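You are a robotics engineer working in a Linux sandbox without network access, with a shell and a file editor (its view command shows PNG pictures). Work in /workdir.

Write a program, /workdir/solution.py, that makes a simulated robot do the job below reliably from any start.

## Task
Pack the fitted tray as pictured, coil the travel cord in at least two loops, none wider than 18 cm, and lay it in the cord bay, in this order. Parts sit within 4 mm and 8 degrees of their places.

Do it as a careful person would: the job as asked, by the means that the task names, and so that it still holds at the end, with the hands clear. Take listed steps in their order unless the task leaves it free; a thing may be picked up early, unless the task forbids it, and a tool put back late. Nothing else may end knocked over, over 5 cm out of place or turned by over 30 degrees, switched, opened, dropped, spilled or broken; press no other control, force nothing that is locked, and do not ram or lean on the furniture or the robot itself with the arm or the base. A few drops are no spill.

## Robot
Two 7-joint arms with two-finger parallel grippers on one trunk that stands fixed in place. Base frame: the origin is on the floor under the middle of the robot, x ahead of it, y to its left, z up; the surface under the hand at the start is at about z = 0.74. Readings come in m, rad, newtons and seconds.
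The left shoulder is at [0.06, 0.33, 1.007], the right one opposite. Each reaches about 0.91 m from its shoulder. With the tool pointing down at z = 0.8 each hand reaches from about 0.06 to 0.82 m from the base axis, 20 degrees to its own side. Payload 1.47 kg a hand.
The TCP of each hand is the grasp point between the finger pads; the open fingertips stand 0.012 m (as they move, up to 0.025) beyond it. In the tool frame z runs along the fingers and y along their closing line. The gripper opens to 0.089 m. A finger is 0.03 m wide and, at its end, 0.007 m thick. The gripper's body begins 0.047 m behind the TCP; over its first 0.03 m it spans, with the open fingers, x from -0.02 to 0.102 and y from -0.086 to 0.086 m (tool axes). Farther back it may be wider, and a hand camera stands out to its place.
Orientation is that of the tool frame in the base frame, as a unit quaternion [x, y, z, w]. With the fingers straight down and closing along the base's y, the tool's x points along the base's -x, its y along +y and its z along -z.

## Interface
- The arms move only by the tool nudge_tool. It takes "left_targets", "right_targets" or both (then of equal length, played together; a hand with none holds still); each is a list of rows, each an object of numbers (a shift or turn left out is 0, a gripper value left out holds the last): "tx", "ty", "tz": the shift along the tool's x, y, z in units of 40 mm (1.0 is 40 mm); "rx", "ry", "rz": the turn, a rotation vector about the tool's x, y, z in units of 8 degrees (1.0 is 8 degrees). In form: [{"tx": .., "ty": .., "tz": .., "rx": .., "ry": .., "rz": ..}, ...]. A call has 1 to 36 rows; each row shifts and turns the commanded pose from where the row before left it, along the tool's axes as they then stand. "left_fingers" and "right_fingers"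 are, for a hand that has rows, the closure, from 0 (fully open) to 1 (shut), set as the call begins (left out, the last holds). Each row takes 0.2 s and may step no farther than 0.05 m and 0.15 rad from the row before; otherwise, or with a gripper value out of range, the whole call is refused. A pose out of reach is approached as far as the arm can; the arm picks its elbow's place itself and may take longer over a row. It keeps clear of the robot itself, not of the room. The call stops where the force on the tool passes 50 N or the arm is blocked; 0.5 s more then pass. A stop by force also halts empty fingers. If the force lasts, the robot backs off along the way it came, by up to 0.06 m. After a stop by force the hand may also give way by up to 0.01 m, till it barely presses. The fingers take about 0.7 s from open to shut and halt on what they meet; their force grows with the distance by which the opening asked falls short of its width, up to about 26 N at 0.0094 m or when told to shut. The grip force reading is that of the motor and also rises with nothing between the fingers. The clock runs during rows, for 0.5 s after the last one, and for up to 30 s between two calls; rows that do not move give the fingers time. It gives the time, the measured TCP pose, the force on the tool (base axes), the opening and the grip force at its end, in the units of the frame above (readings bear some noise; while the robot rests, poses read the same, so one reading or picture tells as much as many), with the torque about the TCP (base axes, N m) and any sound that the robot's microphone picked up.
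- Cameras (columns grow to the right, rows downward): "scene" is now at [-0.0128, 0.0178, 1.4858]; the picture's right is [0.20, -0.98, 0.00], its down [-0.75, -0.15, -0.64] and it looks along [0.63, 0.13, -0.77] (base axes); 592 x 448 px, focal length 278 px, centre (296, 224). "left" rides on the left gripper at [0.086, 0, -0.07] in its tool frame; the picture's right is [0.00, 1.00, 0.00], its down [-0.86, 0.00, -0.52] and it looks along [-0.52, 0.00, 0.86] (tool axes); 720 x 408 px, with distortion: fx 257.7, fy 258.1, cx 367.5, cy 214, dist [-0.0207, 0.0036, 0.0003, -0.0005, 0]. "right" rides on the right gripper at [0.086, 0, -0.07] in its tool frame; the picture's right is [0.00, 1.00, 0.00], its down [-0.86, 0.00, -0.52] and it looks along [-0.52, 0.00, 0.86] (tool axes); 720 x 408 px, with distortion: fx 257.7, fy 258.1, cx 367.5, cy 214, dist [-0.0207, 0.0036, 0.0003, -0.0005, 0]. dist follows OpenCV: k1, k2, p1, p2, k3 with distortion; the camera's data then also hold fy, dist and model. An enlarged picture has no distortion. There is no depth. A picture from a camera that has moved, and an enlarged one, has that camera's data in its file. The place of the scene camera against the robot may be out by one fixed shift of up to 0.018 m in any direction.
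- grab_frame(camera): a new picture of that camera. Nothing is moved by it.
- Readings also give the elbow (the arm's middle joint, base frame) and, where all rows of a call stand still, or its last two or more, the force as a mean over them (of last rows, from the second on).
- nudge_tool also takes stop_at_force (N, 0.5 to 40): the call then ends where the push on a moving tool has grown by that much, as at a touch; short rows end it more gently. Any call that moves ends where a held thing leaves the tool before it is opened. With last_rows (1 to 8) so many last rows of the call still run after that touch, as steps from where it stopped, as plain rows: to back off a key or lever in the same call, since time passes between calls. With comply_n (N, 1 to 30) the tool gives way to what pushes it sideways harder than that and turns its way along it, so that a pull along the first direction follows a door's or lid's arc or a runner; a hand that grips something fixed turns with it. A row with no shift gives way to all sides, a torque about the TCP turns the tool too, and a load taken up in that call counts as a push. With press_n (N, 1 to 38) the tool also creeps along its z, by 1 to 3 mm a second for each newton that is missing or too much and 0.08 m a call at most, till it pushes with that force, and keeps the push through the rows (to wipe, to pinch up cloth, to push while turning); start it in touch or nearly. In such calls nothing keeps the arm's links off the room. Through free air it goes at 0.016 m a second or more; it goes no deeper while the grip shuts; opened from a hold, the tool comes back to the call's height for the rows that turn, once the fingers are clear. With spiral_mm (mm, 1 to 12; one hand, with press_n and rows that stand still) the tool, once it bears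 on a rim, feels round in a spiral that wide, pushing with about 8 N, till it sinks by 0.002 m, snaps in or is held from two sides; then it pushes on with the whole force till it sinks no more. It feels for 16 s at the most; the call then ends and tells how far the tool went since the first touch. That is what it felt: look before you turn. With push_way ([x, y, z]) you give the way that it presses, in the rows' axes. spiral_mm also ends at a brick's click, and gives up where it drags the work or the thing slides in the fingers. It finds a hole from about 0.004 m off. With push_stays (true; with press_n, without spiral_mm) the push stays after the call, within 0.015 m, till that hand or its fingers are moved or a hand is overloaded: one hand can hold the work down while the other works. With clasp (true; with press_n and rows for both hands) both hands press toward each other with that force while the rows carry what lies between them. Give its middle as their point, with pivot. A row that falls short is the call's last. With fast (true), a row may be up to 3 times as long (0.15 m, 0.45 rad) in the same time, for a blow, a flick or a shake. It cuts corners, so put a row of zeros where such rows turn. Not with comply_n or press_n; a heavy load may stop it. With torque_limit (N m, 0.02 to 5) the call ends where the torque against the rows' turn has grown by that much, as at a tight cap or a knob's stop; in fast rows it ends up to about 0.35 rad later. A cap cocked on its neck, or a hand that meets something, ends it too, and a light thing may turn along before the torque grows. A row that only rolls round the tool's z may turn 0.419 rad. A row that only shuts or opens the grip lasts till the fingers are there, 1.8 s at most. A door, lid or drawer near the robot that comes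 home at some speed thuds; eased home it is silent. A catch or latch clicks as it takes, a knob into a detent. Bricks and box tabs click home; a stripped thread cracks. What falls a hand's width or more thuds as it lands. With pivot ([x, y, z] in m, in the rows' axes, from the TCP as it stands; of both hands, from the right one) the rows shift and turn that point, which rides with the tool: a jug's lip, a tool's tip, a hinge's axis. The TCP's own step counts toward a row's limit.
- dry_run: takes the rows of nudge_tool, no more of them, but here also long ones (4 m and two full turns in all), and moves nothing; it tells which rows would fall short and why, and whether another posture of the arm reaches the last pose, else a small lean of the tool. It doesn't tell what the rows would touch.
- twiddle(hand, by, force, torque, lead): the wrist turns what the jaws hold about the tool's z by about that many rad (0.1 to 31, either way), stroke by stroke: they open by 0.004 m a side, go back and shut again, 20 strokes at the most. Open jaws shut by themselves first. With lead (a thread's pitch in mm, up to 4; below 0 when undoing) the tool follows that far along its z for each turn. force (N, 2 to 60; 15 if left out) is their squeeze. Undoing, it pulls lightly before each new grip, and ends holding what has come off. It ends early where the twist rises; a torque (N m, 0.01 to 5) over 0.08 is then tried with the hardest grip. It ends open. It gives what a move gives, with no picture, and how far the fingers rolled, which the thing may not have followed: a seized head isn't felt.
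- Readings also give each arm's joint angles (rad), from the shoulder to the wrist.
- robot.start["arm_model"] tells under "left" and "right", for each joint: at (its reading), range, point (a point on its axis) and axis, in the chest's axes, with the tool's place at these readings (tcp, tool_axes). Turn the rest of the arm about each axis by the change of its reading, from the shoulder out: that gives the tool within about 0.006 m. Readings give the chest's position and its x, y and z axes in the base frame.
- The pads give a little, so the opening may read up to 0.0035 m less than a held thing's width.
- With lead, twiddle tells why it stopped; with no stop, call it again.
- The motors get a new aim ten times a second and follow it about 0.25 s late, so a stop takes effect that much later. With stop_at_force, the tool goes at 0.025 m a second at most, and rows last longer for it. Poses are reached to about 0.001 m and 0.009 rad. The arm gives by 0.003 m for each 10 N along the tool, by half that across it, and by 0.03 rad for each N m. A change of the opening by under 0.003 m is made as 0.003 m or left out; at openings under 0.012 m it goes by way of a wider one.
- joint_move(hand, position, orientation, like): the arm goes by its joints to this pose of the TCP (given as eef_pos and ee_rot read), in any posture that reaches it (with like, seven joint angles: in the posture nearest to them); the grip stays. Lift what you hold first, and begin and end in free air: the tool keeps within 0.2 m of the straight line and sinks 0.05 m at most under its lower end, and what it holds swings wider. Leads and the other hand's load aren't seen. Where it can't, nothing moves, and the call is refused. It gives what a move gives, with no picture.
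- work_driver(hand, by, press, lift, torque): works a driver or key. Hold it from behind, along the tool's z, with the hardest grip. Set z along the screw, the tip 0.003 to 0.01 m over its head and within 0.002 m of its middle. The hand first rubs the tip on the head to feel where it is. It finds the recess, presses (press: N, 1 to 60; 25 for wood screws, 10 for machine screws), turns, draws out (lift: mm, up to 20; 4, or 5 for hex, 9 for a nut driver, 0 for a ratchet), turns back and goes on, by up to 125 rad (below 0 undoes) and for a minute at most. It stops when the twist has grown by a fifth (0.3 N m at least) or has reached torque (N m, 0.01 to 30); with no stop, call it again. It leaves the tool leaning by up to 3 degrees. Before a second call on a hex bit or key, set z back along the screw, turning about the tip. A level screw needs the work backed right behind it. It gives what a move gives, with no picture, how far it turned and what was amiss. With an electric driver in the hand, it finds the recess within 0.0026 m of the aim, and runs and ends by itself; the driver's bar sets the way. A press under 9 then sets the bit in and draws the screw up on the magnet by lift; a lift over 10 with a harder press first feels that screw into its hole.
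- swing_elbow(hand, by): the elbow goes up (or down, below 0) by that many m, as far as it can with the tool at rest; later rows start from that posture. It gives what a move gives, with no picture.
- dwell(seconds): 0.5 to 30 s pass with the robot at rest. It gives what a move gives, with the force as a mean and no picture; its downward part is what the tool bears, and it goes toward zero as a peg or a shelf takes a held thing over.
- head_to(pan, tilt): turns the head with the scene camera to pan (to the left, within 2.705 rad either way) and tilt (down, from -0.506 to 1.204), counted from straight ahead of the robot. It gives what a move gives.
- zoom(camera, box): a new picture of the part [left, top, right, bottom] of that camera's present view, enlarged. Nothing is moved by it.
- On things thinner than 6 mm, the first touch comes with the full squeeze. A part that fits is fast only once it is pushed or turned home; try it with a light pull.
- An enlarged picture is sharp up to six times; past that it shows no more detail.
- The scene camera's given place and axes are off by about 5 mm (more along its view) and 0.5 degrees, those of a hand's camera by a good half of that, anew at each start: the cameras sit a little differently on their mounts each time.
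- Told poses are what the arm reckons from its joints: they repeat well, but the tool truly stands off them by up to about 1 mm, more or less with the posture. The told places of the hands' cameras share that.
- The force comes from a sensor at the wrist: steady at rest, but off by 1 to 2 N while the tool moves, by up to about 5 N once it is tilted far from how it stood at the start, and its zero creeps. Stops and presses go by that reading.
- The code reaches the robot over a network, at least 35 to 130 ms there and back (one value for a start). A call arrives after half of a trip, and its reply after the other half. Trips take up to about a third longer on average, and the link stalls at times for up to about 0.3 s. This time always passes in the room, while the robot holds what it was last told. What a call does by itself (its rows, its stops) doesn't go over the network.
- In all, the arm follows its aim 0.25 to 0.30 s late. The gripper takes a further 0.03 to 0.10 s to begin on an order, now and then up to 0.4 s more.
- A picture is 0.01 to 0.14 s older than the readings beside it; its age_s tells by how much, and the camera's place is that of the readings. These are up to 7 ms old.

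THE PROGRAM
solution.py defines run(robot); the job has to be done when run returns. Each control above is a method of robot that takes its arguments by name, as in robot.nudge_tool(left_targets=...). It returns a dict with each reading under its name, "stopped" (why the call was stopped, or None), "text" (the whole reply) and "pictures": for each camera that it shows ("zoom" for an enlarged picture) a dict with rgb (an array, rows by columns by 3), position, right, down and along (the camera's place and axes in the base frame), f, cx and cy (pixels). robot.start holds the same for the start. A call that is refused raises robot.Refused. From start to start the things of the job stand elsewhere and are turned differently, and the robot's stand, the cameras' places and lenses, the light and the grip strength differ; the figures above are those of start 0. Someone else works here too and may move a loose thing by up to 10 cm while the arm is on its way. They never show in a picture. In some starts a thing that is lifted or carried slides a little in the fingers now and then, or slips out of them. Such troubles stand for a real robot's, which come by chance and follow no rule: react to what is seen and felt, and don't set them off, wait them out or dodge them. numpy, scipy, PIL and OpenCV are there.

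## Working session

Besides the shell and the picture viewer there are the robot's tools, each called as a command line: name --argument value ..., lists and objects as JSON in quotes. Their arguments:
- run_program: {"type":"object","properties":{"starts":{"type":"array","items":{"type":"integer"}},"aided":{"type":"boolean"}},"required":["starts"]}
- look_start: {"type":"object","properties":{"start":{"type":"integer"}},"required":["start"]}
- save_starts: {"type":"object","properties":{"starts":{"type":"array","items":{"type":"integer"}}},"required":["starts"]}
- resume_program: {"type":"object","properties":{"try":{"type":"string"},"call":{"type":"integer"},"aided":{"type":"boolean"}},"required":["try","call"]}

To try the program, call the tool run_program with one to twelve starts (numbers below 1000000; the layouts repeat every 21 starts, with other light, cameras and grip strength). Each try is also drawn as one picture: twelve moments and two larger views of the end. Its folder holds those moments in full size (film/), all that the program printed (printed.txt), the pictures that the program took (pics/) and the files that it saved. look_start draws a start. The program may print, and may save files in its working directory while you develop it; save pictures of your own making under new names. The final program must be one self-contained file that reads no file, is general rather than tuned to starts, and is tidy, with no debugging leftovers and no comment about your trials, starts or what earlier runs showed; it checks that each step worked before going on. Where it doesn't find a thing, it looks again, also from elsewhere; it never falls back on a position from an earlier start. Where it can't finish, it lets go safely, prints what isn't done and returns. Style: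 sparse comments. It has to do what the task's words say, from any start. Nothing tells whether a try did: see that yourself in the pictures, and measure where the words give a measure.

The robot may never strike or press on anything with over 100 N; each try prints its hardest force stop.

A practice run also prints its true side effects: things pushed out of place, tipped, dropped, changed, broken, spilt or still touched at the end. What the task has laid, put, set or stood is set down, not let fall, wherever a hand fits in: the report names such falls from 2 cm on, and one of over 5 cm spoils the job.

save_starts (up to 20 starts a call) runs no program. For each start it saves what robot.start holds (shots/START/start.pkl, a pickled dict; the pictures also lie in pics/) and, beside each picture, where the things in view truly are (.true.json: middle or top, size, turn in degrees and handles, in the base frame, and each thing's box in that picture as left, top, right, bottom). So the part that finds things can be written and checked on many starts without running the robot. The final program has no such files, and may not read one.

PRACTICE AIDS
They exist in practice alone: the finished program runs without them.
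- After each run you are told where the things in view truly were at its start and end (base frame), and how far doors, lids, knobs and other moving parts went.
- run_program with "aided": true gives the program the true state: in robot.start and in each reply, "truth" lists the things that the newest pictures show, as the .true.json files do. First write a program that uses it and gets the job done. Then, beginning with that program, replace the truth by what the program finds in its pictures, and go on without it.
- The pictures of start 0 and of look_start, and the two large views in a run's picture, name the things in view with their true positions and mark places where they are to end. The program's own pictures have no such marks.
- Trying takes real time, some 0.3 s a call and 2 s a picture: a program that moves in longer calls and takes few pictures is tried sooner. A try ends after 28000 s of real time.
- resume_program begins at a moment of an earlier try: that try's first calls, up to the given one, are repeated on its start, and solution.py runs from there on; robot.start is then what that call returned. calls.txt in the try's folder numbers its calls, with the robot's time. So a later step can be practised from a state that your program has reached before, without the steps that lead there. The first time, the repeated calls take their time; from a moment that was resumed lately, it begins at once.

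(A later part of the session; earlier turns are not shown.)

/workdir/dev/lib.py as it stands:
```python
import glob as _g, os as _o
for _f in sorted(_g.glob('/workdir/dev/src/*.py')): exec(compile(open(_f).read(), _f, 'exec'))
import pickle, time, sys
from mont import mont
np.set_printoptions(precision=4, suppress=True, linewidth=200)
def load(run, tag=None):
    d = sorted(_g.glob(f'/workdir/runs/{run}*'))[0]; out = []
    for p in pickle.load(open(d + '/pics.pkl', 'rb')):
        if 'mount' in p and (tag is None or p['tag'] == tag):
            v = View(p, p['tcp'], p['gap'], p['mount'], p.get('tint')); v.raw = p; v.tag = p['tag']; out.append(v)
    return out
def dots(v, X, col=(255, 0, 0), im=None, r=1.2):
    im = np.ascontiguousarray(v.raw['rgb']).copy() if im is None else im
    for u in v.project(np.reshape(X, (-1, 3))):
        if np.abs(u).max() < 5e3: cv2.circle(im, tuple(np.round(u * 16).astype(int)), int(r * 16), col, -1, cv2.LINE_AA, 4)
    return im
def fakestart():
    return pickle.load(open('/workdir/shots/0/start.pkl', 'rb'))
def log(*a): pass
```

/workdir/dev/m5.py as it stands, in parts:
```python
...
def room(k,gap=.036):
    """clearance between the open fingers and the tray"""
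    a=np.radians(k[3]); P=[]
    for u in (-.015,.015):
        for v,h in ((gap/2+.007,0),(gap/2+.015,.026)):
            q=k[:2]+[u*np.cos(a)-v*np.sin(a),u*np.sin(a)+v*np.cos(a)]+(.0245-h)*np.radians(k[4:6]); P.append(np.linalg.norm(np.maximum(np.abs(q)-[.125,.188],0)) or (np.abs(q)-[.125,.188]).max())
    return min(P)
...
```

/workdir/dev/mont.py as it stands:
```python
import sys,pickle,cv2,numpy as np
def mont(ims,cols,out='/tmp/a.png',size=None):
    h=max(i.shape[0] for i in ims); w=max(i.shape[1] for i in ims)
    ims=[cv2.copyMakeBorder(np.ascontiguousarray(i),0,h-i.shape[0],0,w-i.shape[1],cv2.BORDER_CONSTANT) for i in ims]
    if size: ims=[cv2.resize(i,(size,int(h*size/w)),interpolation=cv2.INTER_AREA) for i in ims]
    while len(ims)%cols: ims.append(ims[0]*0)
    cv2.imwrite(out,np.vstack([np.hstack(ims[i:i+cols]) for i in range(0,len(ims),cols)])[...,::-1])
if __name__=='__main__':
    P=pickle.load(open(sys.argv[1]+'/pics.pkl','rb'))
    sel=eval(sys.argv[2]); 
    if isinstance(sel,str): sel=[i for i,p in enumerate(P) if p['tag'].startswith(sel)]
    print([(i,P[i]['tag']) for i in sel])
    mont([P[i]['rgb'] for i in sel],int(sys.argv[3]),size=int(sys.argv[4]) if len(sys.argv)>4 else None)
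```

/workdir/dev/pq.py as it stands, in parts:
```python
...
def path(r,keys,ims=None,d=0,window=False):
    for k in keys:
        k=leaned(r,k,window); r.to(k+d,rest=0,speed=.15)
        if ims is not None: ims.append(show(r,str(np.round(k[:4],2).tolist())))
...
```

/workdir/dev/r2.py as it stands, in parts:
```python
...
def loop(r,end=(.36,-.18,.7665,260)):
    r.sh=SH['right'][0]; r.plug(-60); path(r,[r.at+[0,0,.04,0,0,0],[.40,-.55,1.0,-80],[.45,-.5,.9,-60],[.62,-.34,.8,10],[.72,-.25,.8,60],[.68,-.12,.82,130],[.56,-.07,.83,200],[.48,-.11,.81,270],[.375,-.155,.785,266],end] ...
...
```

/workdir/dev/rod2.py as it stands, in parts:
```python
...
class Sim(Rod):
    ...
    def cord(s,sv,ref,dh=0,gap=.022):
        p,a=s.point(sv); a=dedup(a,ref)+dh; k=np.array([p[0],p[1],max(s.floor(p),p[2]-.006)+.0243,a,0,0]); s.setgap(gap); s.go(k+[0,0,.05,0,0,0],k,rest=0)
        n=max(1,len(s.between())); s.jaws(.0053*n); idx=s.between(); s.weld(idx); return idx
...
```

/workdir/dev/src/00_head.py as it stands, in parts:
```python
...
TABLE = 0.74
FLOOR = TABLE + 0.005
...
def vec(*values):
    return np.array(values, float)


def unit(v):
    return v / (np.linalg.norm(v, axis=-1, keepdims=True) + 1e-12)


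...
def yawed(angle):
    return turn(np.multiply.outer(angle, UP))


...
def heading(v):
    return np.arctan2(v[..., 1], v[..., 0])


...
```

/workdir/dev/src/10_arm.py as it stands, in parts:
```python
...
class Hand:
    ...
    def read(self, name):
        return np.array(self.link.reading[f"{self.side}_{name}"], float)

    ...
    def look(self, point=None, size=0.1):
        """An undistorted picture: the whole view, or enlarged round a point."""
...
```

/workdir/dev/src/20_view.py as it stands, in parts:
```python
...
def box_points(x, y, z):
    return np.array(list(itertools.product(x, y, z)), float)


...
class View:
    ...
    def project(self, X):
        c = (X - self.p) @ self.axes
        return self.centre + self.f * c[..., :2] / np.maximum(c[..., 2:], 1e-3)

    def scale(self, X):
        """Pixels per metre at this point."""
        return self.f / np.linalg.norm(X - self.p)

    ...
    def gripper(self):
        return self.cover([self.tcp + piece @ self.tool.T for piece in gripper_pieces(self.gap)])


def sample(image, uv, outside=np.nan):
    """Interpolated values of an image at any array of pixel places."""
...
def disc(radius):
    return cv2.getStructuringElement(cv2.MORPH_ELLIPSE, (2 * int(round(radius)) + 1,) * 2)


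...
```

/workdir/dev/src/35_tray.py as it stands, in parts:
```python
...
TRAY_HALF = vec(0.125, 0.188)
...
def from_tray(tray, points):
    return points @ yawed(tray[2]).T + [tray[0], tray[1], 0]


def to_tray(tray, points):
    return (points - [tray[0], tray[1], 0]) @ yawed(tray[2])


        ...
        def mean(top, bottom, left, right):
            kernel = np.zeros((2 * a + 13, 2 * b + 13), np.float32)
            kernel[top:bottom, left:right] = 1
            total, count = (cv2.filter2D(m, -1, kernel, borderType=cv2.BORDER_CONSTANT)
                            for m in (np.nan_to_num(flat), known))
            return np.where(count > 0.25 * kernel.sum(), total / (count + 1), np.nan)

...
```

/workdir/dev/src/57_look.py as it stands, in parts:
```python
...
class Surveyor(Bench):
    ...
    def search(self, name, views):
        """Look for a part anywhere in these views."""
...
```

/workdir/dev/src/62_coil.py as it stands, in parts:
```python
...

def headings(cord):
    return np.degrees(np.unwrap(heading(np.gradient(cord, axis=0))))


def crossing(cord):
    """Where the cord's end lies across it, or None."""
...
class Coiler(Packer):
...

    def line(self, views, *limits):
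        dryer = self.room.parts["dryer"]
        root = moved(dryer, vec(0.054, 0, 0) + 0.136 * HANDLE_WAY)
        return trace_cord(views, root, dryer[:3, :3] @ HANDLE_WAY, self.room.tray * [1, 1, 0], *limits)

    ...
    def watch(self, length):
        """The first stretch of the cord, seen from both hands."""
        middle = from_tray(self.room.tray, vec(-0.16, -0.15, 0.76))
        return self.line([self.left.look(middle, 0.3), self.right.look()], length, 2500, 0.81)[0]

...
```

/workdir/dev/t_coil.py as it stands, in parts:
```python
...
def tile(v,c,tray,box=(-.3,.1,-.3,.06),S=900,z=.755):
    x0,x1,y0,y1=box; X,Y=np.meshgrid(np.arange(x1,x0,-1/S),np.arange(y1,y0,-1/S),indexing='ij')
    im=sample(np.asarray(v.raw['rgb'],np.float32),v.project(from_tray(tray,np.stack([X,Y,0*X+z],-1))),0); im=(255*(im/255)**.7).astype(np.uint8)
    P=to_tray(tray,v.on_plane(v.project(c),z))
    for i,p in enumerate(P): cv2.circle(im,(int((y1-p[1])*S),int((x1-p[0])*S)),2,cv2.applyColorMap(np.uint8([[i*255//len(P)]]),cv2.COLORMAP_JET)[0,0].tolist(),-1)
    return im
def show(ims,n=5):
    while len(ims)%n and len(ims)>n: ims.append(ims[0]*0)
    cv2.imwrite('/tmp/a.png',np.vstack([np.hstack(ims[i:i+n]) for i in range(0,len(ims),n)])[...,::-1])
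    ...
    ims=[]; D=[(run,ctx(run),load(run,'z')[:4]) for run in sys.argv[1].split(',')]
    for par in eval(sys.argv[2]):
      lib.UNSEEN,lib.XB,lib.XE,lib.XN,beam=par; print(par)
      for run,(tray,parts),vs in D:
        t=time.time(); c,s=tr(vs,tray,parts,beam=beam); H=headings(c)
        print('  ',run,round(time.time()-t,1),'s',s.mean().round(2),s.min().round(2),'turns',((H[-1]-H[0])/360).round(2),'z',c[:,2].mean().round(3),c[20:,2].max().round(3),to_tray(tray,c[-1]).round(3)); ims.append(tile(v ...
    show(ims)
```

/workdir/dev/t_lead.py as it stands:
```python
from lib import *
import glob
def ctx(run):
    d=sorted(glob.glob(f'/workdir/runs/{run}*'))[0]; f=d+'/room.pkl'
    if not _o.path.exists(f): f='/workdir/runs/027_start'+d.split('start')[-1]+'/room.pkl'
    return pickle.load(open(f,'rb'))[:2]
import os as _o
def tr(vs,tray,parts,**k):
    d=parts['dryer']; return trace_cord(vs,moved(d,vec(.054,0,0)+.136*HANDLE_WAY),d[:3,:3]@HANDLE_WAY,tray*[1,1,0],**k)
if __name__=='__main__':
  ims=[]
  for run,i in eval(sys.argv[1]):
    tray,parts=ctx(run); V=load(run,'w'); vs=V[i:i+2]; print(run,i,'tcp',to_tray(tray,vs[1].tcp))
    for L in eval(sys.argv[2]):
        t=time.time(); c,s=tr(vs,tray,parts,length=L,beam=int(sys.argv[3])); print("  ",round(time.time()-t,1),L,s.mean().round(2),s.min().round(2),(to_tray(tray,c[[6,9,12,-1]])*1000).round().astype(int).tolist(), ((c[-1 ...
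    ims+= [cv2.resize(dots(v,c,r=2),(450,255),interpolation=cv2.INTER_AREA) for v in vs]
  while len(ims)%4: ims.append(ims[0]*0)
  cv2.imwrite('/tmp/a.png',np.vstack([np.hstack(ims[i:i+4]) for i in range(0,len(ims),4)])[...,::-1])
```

View /tmp/a.png

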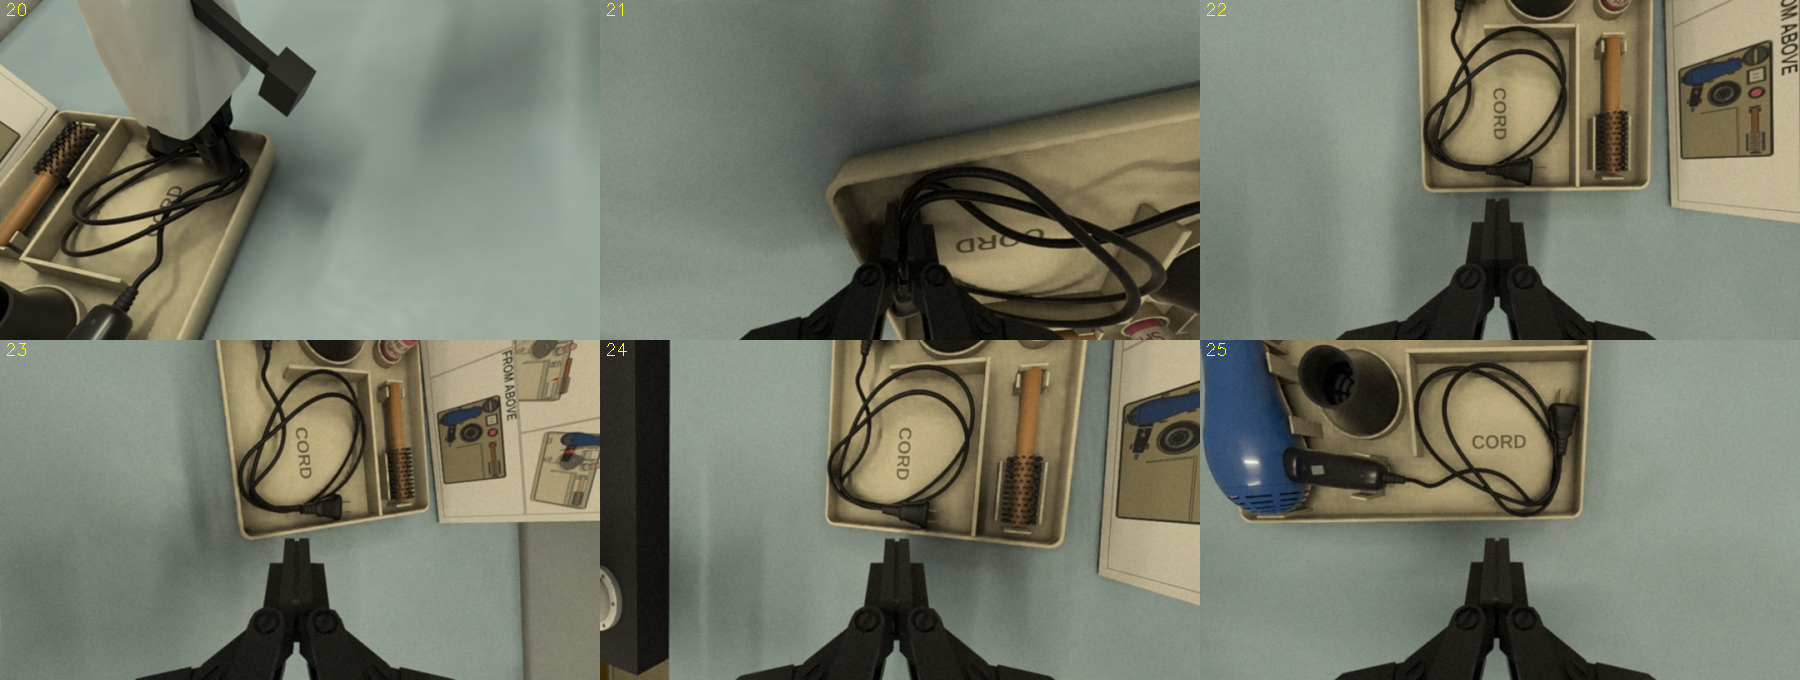

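```bash
cd /workdir && cp runs/048_start8/room.pkl runs/049_start8/ && python3 dev/t_coil.py 047,037,050,049,043 "[(.45,2,.5,4,250),(.3,1,.7,6,400),(.3,.6,.6,6,1000)]"
```

```text
(0.45, 2, 0.5, 4, 250)
   047 1.0 s 0.48 0.0 turns 0.14 z 0.756 0.773 [ 0.455 -0.852  0.743]
   037 1.0 s 0.51 0.03 turns 0.17 z 0.749 0.747 [ 0.574 -0.739  0.743]
   050 1.0 s 0.43 0.0 turns -0.21 z 0.753 0.78 [-1.014 -0.275  0.743]
   049 0.9 s 0.81 0.22 turns 1.7 z 0.75 0.756 [-0.193 -0.095  0.744]
   043 1.0 s 0.63 0.11 turns 0.54 z 0.768 0.795 [-0.446  0.123  0.743]
(0.3, 1, 0.7, 6, 400)
   047 1.7 s 0.9 0.71 turns 2.23 z 0.759 0.774 [-0.063 -0.161  0.77 ]
   037 1.8 s 0.64 0.01 turns 1.25 z 0.764 0.793 [ 0.292 -0.213  0.772]
   050 1.7 s 0.73 0.08 turns 1.25 z 0.761 0.785 [ 0.217 -0.053  0.762]
   049 1.6 s 0.78 0.26 turns 1.7 z 0.749 0.755 [-0.191 -0.095  0.749]
   043 1.7 s 0.73 0.42 turns 1.52 z 0.769 0.798 [-0.119 -0.117  0.761]
(0.3, 0.6, 0.6, 6, 1000)
   047 4.9 s 0.89 0.53 turns 2.23 z 0.759 0.775 [-0.069 -0.159  0.767]
   037 4.5 s 0.77 0.27 turns 2.03 z 0.761 0.783 [-0.107 -0.127  0.755]
   050 4.3 s 0.89 0.6 turns 2.21 z 0.766 0.792 [-0.083 -0.163  0.748]
   049 3.8 s 0.72 0.34 turns 1.42 z 0.753 0.757 [-0.188 -0.19   0.746]
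   043 3.7 s 0.75 0.39 turns 1.23 z 0.773 0.799 [-0.088 -0.119  0.746]
```

View /tmp/a.png

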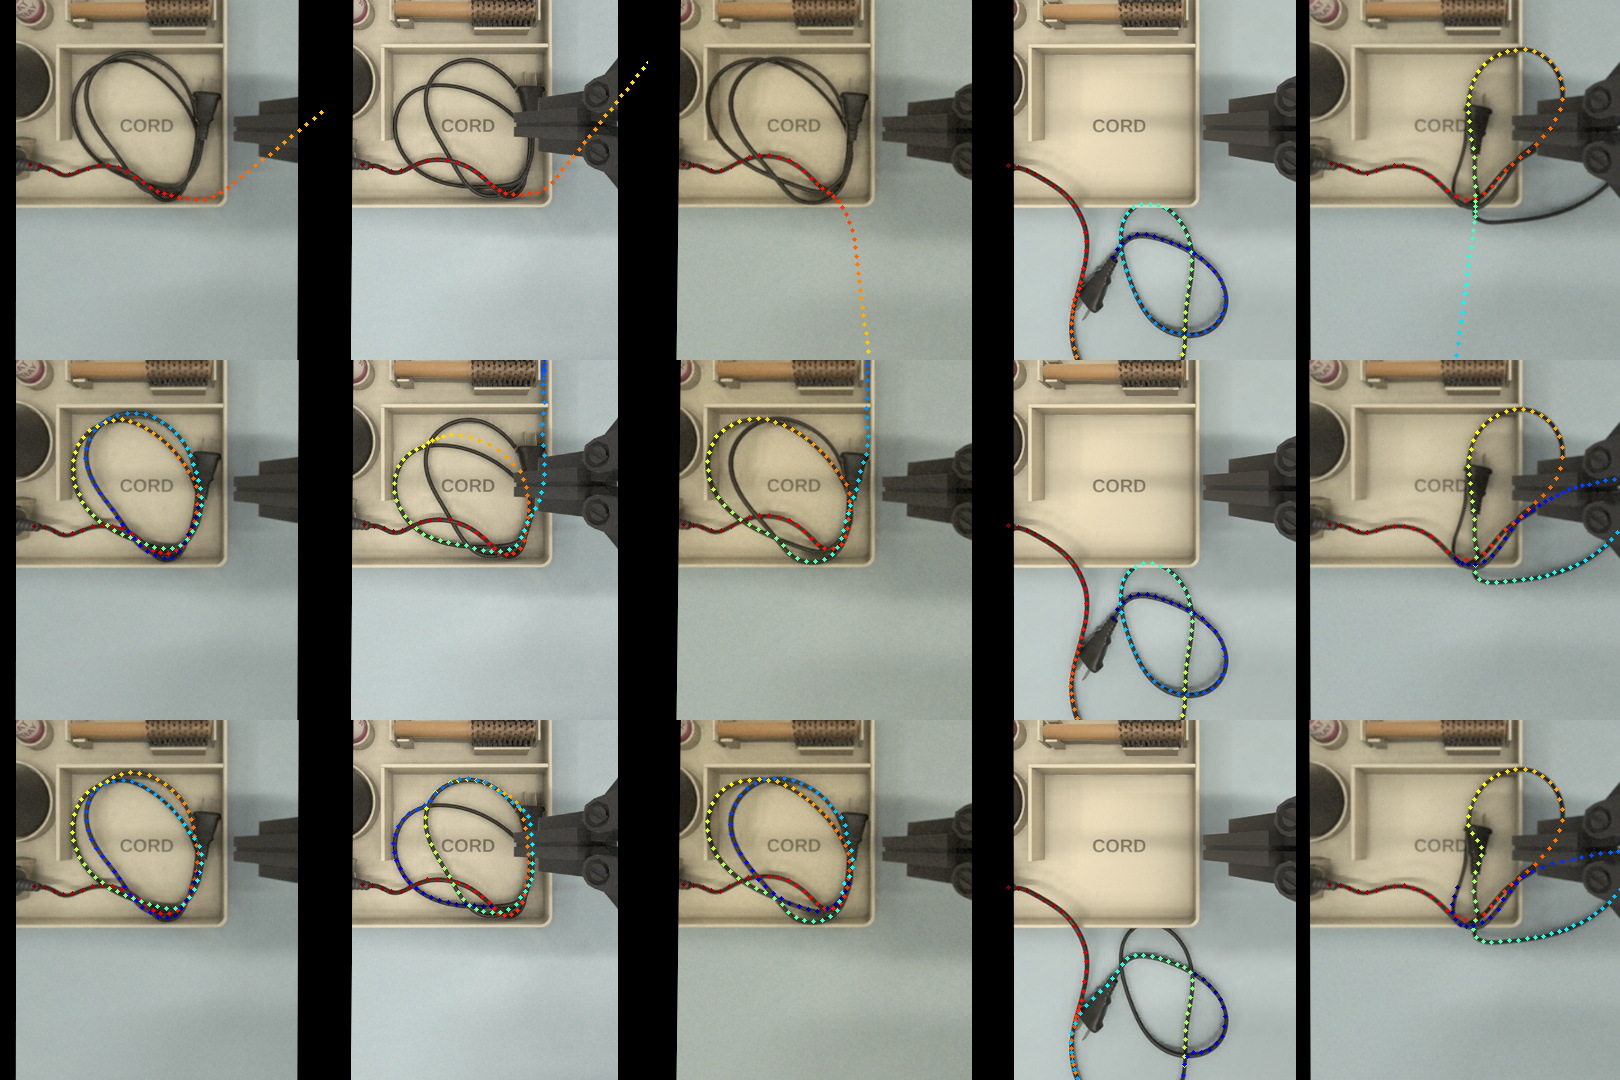

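```bash
cd /workdir && grep -H -A3 "^LOST" runs/0*/log.txt | grep -E "LOST|TRUEAT" | cut -c1-190; grep -H TRUEAT runs/0*/log.txt | awk '{print $1,$2,$6}' | sort | uniq -c; python3 - <<'EOF'
import sys; sys.path.insert(0,'/workdir/dev')
from lib import *
V=load('048_start9'); c=vec(.636,-.282,.754); ims=[]
for i in (59,60,61,62,63,64,65,66,68,73):
    v=V[i]; u=v.project(c+ (i>63)*vec(.007,0,0)); h=int(v.scale(c)*.035); im=cv2.getRectSubPix(v.raw['rgb'],(2*h,2*h),tuple(u)); ims.append(cv2.resize(im,(300,300),interpolation=cv2.INTER_CUBIC))
cv2.imwrite('/tmp/a.png',np.vstack([np.hstack(ims[:5]),np.hstack(ims[5:])])[...,::-1])
EOF
```

```text
runs/048_start10/log.txt:LOST adapter stopped in row 7 (..the held thing left the tool; the commanded p 0.0 [0.6706 0.0728 0.7797] #51
runs/048_start10/log.txt-TRUEAT adapter [0.62, 0.044, 0.765] 0 14.0 #53
runs/048_start11/log.txt:LOST brush stopped in row 9 (.. the held thing left the tool; the commanded  0.0 [ 0.7533 -0.1224  0.7824] #78
runs/048_start11/log.txt-TRUEAT brush [0.776, -0.193, 0.767] 88 -86.0 #80
runs/048_start9/log.txt:LOST cap stopped in row 7 (.. the held thing left the tool; the commanded  0.0 [ 0.6334 -0.2261  0.7717] #59
runs/048_start9/log.txt-TRUEAT cap [0.636, -0.282, 0.754] 90 -37.0 #63
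      1 runs/027_start5/log.txt:TRUEAT diffuser 0
      6 runs/027_start6/log.txt:TRUEAT nozzle 0
      2 runs/048_start10/log.txt:TRUEAT adapter 0
      2 runs/048_start11/log.txt:TRUEAT brush 172
      1 runs/048_start11/log.txt:TRUEAT brush 88
      2 runs/048_start8/log.txt:TRUEAT nozzle 0
      1 runs/048_start9/log.txt:TRUEAT cap 89
      3 runs/048_start9/log.txt:TRUEAT cap 90
```

View /tmp/a.png

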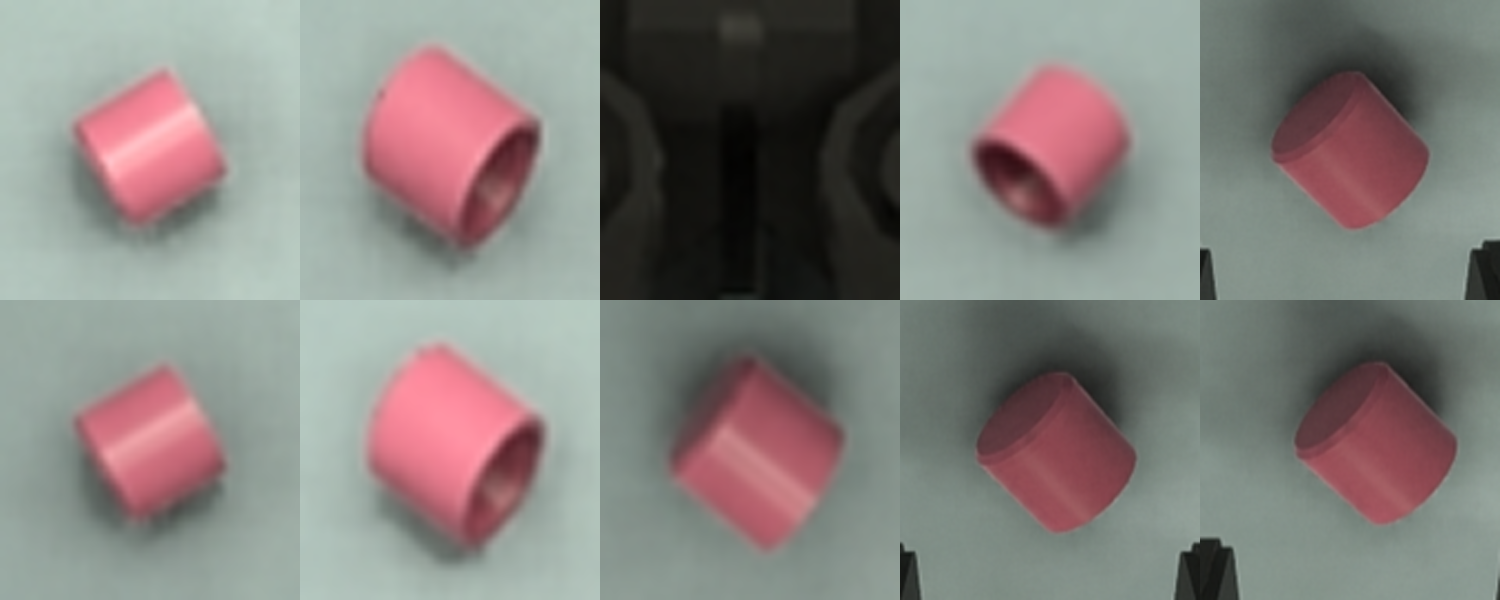

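```bash
cd /workdir && cat > dev/t_all.py <<'EOF'
import lib
from t_lead import *
import os
D=[]
for f in sorted(glob.glob('/workdir/runs/*/trace_*.npy')):
    run=f.split('/')[3]; tag=os.path.basename(f)[6:-4]
    if int(run[:3])<38 : continue
    c=np.load(f); ref=c[-1]
    if run=='048_start10': ref=vec(.505,-.242,.748)-.034*yawed(np.radians(-30))[:,0]
    D.append((run,tag,ctx(run),load(run,tag)[:4],ref,None))
for run,end,turns in (('047',(-.063,-.161),2.23),('037',(-.06,-.168),2.2),('050',(-.055,-.165),2.2),('049',(-.193,-.095),1.7)):
    tray,parts=ctx(run); D.append((run,'z',(tray,parts),load(run,'z')[:4],from_tray(tray,vec(*end,.755)),turns))
print([d[:2] for d in D])
for par in eval(sys.argv[1]):
    lib.UNSEEN,lib.XB,lib.XE,lib.XN,beam=par; out=[]; t=time.time()
    for run,tag,(tray,parts),vs,ref,turns in D:
        c,s=tr(vs,tray,parts,beam=beam); H=headings(c); out.append(f"{np.linalg.norm((c[-1]-ref)[:2])*1000:.0f}"+(f"({(H[-1]-H[0])/360:.2f},{s.mean():.2f})" if turns else ''))
    print(par,round((time.time()-t)/len(D),1),*out,flush=True)
EOF
python3 dev/t_all.py "[(.3,1,.6,6,1000),(.3,1,.5,6,1000),(.3,1,.7,6,1500),(.2,1,.6,6,1000),(.2,.7,.5,6,1000),(.1,1,.6,6,1000)]"
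```

```text
[('038_start2', 'a'), ('038_start2', 'c0'), ('048_start10', 'a'), ('048_start11', 'a'), ('048_start11', 'c0'), ('048_start8', 'a'), ('048_start8', 'c0'), ('048_start8', 'c1'), ('050_start3', 'a'), ('050_start3', 'c0'), ('047', 'z'), ('037', 'z'), ('050', 'z'), ('049', 'z')]
(0.3, 1, 0.6, 6, 1000) 4.7 2 213 3 1 1 2 3 6 4 1 5(2.25,0.88) 434(1.15,0.62) 27(2.22,0.89) 12(1.66,0.78)
(0.3, 1, 0.5, 6, 1000) 5.5 2 213 3 1 1 2 3 6 4 1 20(2.21,0.85) 282(1.53,0.68) 293(1.25,0.74) 12(1.66,0.78)
(0.3, 1, 0.7, 6, 1500) 9.9 2 224 3 1 1 2 196 262 4 1 3(2.26,0.90) 274(1.53,0.70) 262(1.52,0.74) 110(1.39,0.72)
(0.2, 1, 0.6, 6, 1000) 6.2 1 8 6 1 1 2 191 237 3 1 8(2.26,0.89) 43(2.11,0.75) 27(2.22,0.88) 2(1.69,0.76)
(0.2, 0.7, 0.5, 6, 1000) 5.8 4 219 5 3 1 1 50 227 1 194 22(2.18,0.86) 282(1.15,0.58) 26(2.22,0.88) 90(1.40,0.68)
(0.1, 1, 0.6, 6, 1000) 6.0 4 7 6 4 1 1 3 189 3 1 5(2.26,0.89) 135(1.22,0.65) 292(1.26,0.72) 1(1.69,0.75)
```

```bash
cd /workdir && cat > dev/src/60_trace.py <<'EOF'
# ---------------------------------------------------------------- tracing the cord

CORD_LENGTH = 1.10
CORD_STEP = 0.01
UNSEEN = 0.45
# How a search goes: its breadth, the price of a bend, the sharpest bend, and a box in the tray's frame to keep to.
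Search = collections.namedtuple("Search", "beam stiffness bends box")
LOOSE = Search(400, 2.0, 4, vec((-0.5, -0.9, 0), (0.3, 0.5, 0.79)))
LIFTED = Search(2500, 2.0, 4, vec((-0.5, -0.9, 0), (0.3, 0.5, 0.81)))
COILED = Search(1200, 0.8, 6, vec((-0.121, -0.184, 0), (0.043, 0.01, 0.79)))


def cord_evidence(view):
    """Per pixel: 1 on thin black lines, about a half where it cannot be told, else 0."""
    grey = view.rgb.mean(2)
    width = view.f * 0.005 / max(view.p[2] - FLOOR, 0.1)
    ground = cv2.morphologyEx(grey, cv2.MORPH_CLOSE, disc(2.2 * width))
    level = np.median(grey)
    black = np.clip((0.72 - grey / level) / 0.36, 0, 1)
    thin = np.clip((0.85 - grey / (ground + 1)) / 0.45, 0, 1)
    evidence = black * np.maximum(thin, UNSEEN)
    evidence[view.gripper()] = UNSEEN
    return cv2.GaussianBlur(evidence.astype(np.float32), (0, 0), 0.25 * width)


def trace_cord(views, root, way, tray, search, length=CORD_LENGTH):
    """The cord's middle line from its root on, by a beam search over all views; with its support."""
    maps, beam = [cord_evidence(view) for view in views], search.beam
    widths = [view.f * 0.0035 / (view.p[2] - FLOOR) for view in views]
    bends = np.array(list(itertools.product(np.arange(-search.bends, search.bends + 1) * 0.09, np.arange(-2, 3) * 0.11)))
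    shifts = box_points(*[np.arange(-3, 4) * 0.002] * 3)
    paths = (root + shifts)[:, None]
    angles = np.tile([heading(way), np.arcsin(way[2])], (len(paths), 1))
    last, cost, support = np.zeros((len(paths), 2)), 2e4 * (shifts ** 2).sum(1), np.zeros((len(paths), 0))
    for _ in range(int(round(length / CORD_STEP))):
        a = angles[:, None] + bends
        step = CORD_STEP * np.stack([np.cos(a[..., 0]) * np.cos(a[..., 1]),
                                     np.sin(a[..., 0]) * np.cos(a[..., 1]), np.sin(a[..., 1])], -1)
        ends = paths[:, -1, None] + step
        seen = np.array([sample(m, v.project(np.stack([ends, ends - step / 2])), UNSEEN).mean(0)
                         for m, v in zip(maps, views)])
        at = to_tray(tray, ends)
        height = at[..., 2] - np.where((np.abs(at[..., :2]) < TRAY_HALF).all(-1), FLOOR, TABLE) - 0.0025
        prior = (cost[:, None] + search.stiffness * ((bends ** 2).sum(1) + ((bends - last[:, None]) ** 2).sum(-1))
                 + 0.5 * np.abs(height) + 150 * np.maximum(-0.002 - height, 0)
                 + 15 * np.abs(at - np.clip(at, *search.box)).sum(-1))
        picks = np.argsort((prior + 2 * (1 - seen.mean(0))).ravel())[:8 * beam]
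        cells = np.c_[ends.reshape(-1, 3)[picks] / [0.002, 0.002, 0.003], a.reshape(-1, 2)[picks] / 0.15]
        picks = picks[np.sort(np.unique(cells.round() @ 1009.0 ** np.arange(5), return_index=True)[1])]
        i, j = np.unravel_index(picks[:3 * beam], prior.shape)
        seen = seen[:, i, j]
        if paths.shape[1] > 12:
            for k, view in enumerate(views):  # pixels that the path already explains count less
                old, new = view.project(paths[:, :-10]), view.project(ends[i, j])[:, None]
                near = np.clip(((old[i] - new) ** 2).sum(-1).argmin(1), 1, old.shape[1] - 2)
                along, off = unit(old[i, near + 1] - old[i, near - 1]), new[:, 0] - old[i, near]
                off -= along * np.clip((off * along).sum(1), -2 * widths[k], 2 * widths[k])[:, None]
                seen[k] *= np.clip(np.linalg.norm(off, axis=1) / widths[k], 0.55, 1)
        total = prior[i, j] + 2 * (1 - seen.mean(0))
        keep = np.argsort(total)[:beam]
        i, j, cost = i[keep], j[keep], total[keep]
        paths, angles, last = np.concatenate([paths[i], ends[i, j, None]], 1), a[i, j], bends[j]
        support = np.c_[support[i], seen.mean(0)[keep]]
    return paths[0], support[0]


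def headings(cord):
    return np.degrees(np.unwrap(heading(np.gradient(cord, axis=0))))


def loop_widths(cord):
    """The widths of the whole turns that the cord makes round its middle, counted back from its end."""
    angle = np.unwrap(heading(cord - cord[len(cord) // 5:].mean(0)))
    turns = np.abs(angle - angle[-1]) // (2 * np.pi)
    loops = [cord[turns == n, :2] for n in range(int(turns.max()))]
    return [np.linalg.norm(loop[:, None] - loop, axis=2).max() for loop in loops]


EOF
python3 - <<'EOF'
p='/workdir/dev/src/62_coil.py'; s=open(p).read()
s=s.replace('''def headings(cord):
    return np.degrees(np.unwrap(heading(np.gradient(cord, axis=0))))


''','')
s=s.replace("def line(self, views, *limits):","def line(self, views, search=LOOSE, length=CORD_LENGTH):").replace("self.room.tray * [1, 1, 0], *limits)","self.room.tray, search, length)")
s=s.replace("self.right.look()], length, 2500, 0.81)[0]","self.right.look()], LIFTED, length)[0]")
open(p,'w').write(s)
p='/workdir/dev/t_lead.py'; s=open(p).read()
s=s.replace("def tr(vs,tray,parts,**k):","def tr(vs,tray,parts,search=LOOSE,**k):").replace("tray*[1,1,0],**k)","tray,search,**k)")
open(p,'w').write(s)
p='/workdir/dev/t_coil.py'; s=open(p).read()
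s=s[:s.index("    for par in eval")]+'''    for par in eval(sys.argv[2]):
      for run,(tray,parts),vs in D:
        t=time.time(); c,s=tr(vs,tray,parts,par); H=headings(c); P=to_tray(tray,c); out=np.abs(P-np.clip(P,*COILED.box))[:,:2].max(1)
        print('  ',run,round(time.time()-t,1),'s',s.mean().round(2),s.min().round(2),'turns',((H[-1]-H[0])/360).round(2),'z',c[:,2].mean().round(3),c[20:,2].max().round(3),P[-1].round(3),'w',np.round(loop_widths(c),3),'out',out.max().round(3),(out>.003).sum()); ims.append(tile(vs[0],c,tray))
    show(ims)
'''
open(p,'w').write(s)
p='/workdir/dev/t_all.py'; s=open(p).read()
s=s.replace("lib.UNSEEN,lib.XB,lib.XE,lib.XN,beam=par; ","").replace("beam=beam","par").replace("print(par,","print(par[:3],")
open(p,'w').write(s)
EOF
python3 dev/t_all.py "[LOOSE]" | tail -1; python3 dev/t_coil.py 047,037,050,049,043,038,041,042 "[COILED]"
```

```text
(400, 2.0, 4) 1.8 4 0 63 0 0 0 0 2 0 0 822(-0.07,0.48) 823(-0.11,0.51) 833(0.01,0.47) 0(1.70,0.81)
   047 6.8 s 0.89 0.49 turns 2.25 z 0.758 0.772 [-0.067 -0.156  0.748] w [0.156 0.167] out 0.0 0
   037 5.3 s 0.75 0.1 turns 2.03 z 0.766 0.818 [ 0.045 -0.173  0.816] w [0.257] out 0.094 28
   050 5.1 s 0.88 0.52 turns 2.19 z 0.767 0.792 [-0.074 -0.165  0.769] w [0.15  0.178] out 0.0 0
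   049 4.9 s 0.69 0.3 turns -0.56 z 0.765 0.791 [-0.079 -0.007  0.78 ] w [0.294] out 0.21 94
   043 4.7 s 0.78 0.39 turns 1.25 z 0.775 0.801 [-0.053 -0.128  0.749] w [] out 0.106 50
   038 5.5 s 0.75 0.27 turns 0.44 z 0.773 0.791 [-0.041 -0.198  0.791] w [] out 0.071 73
   041 4.8 s 0.72 0.06 turns 1.5 z 0.763 0.797 [0.101 0.003 0.751] w [0.252] out 0.058 37
   042 6.0 s 0.69 0.0 turns 0.63 z 0.766 0.838 [-0.13  -0.164  0.825] w [] out 0.151 95
```

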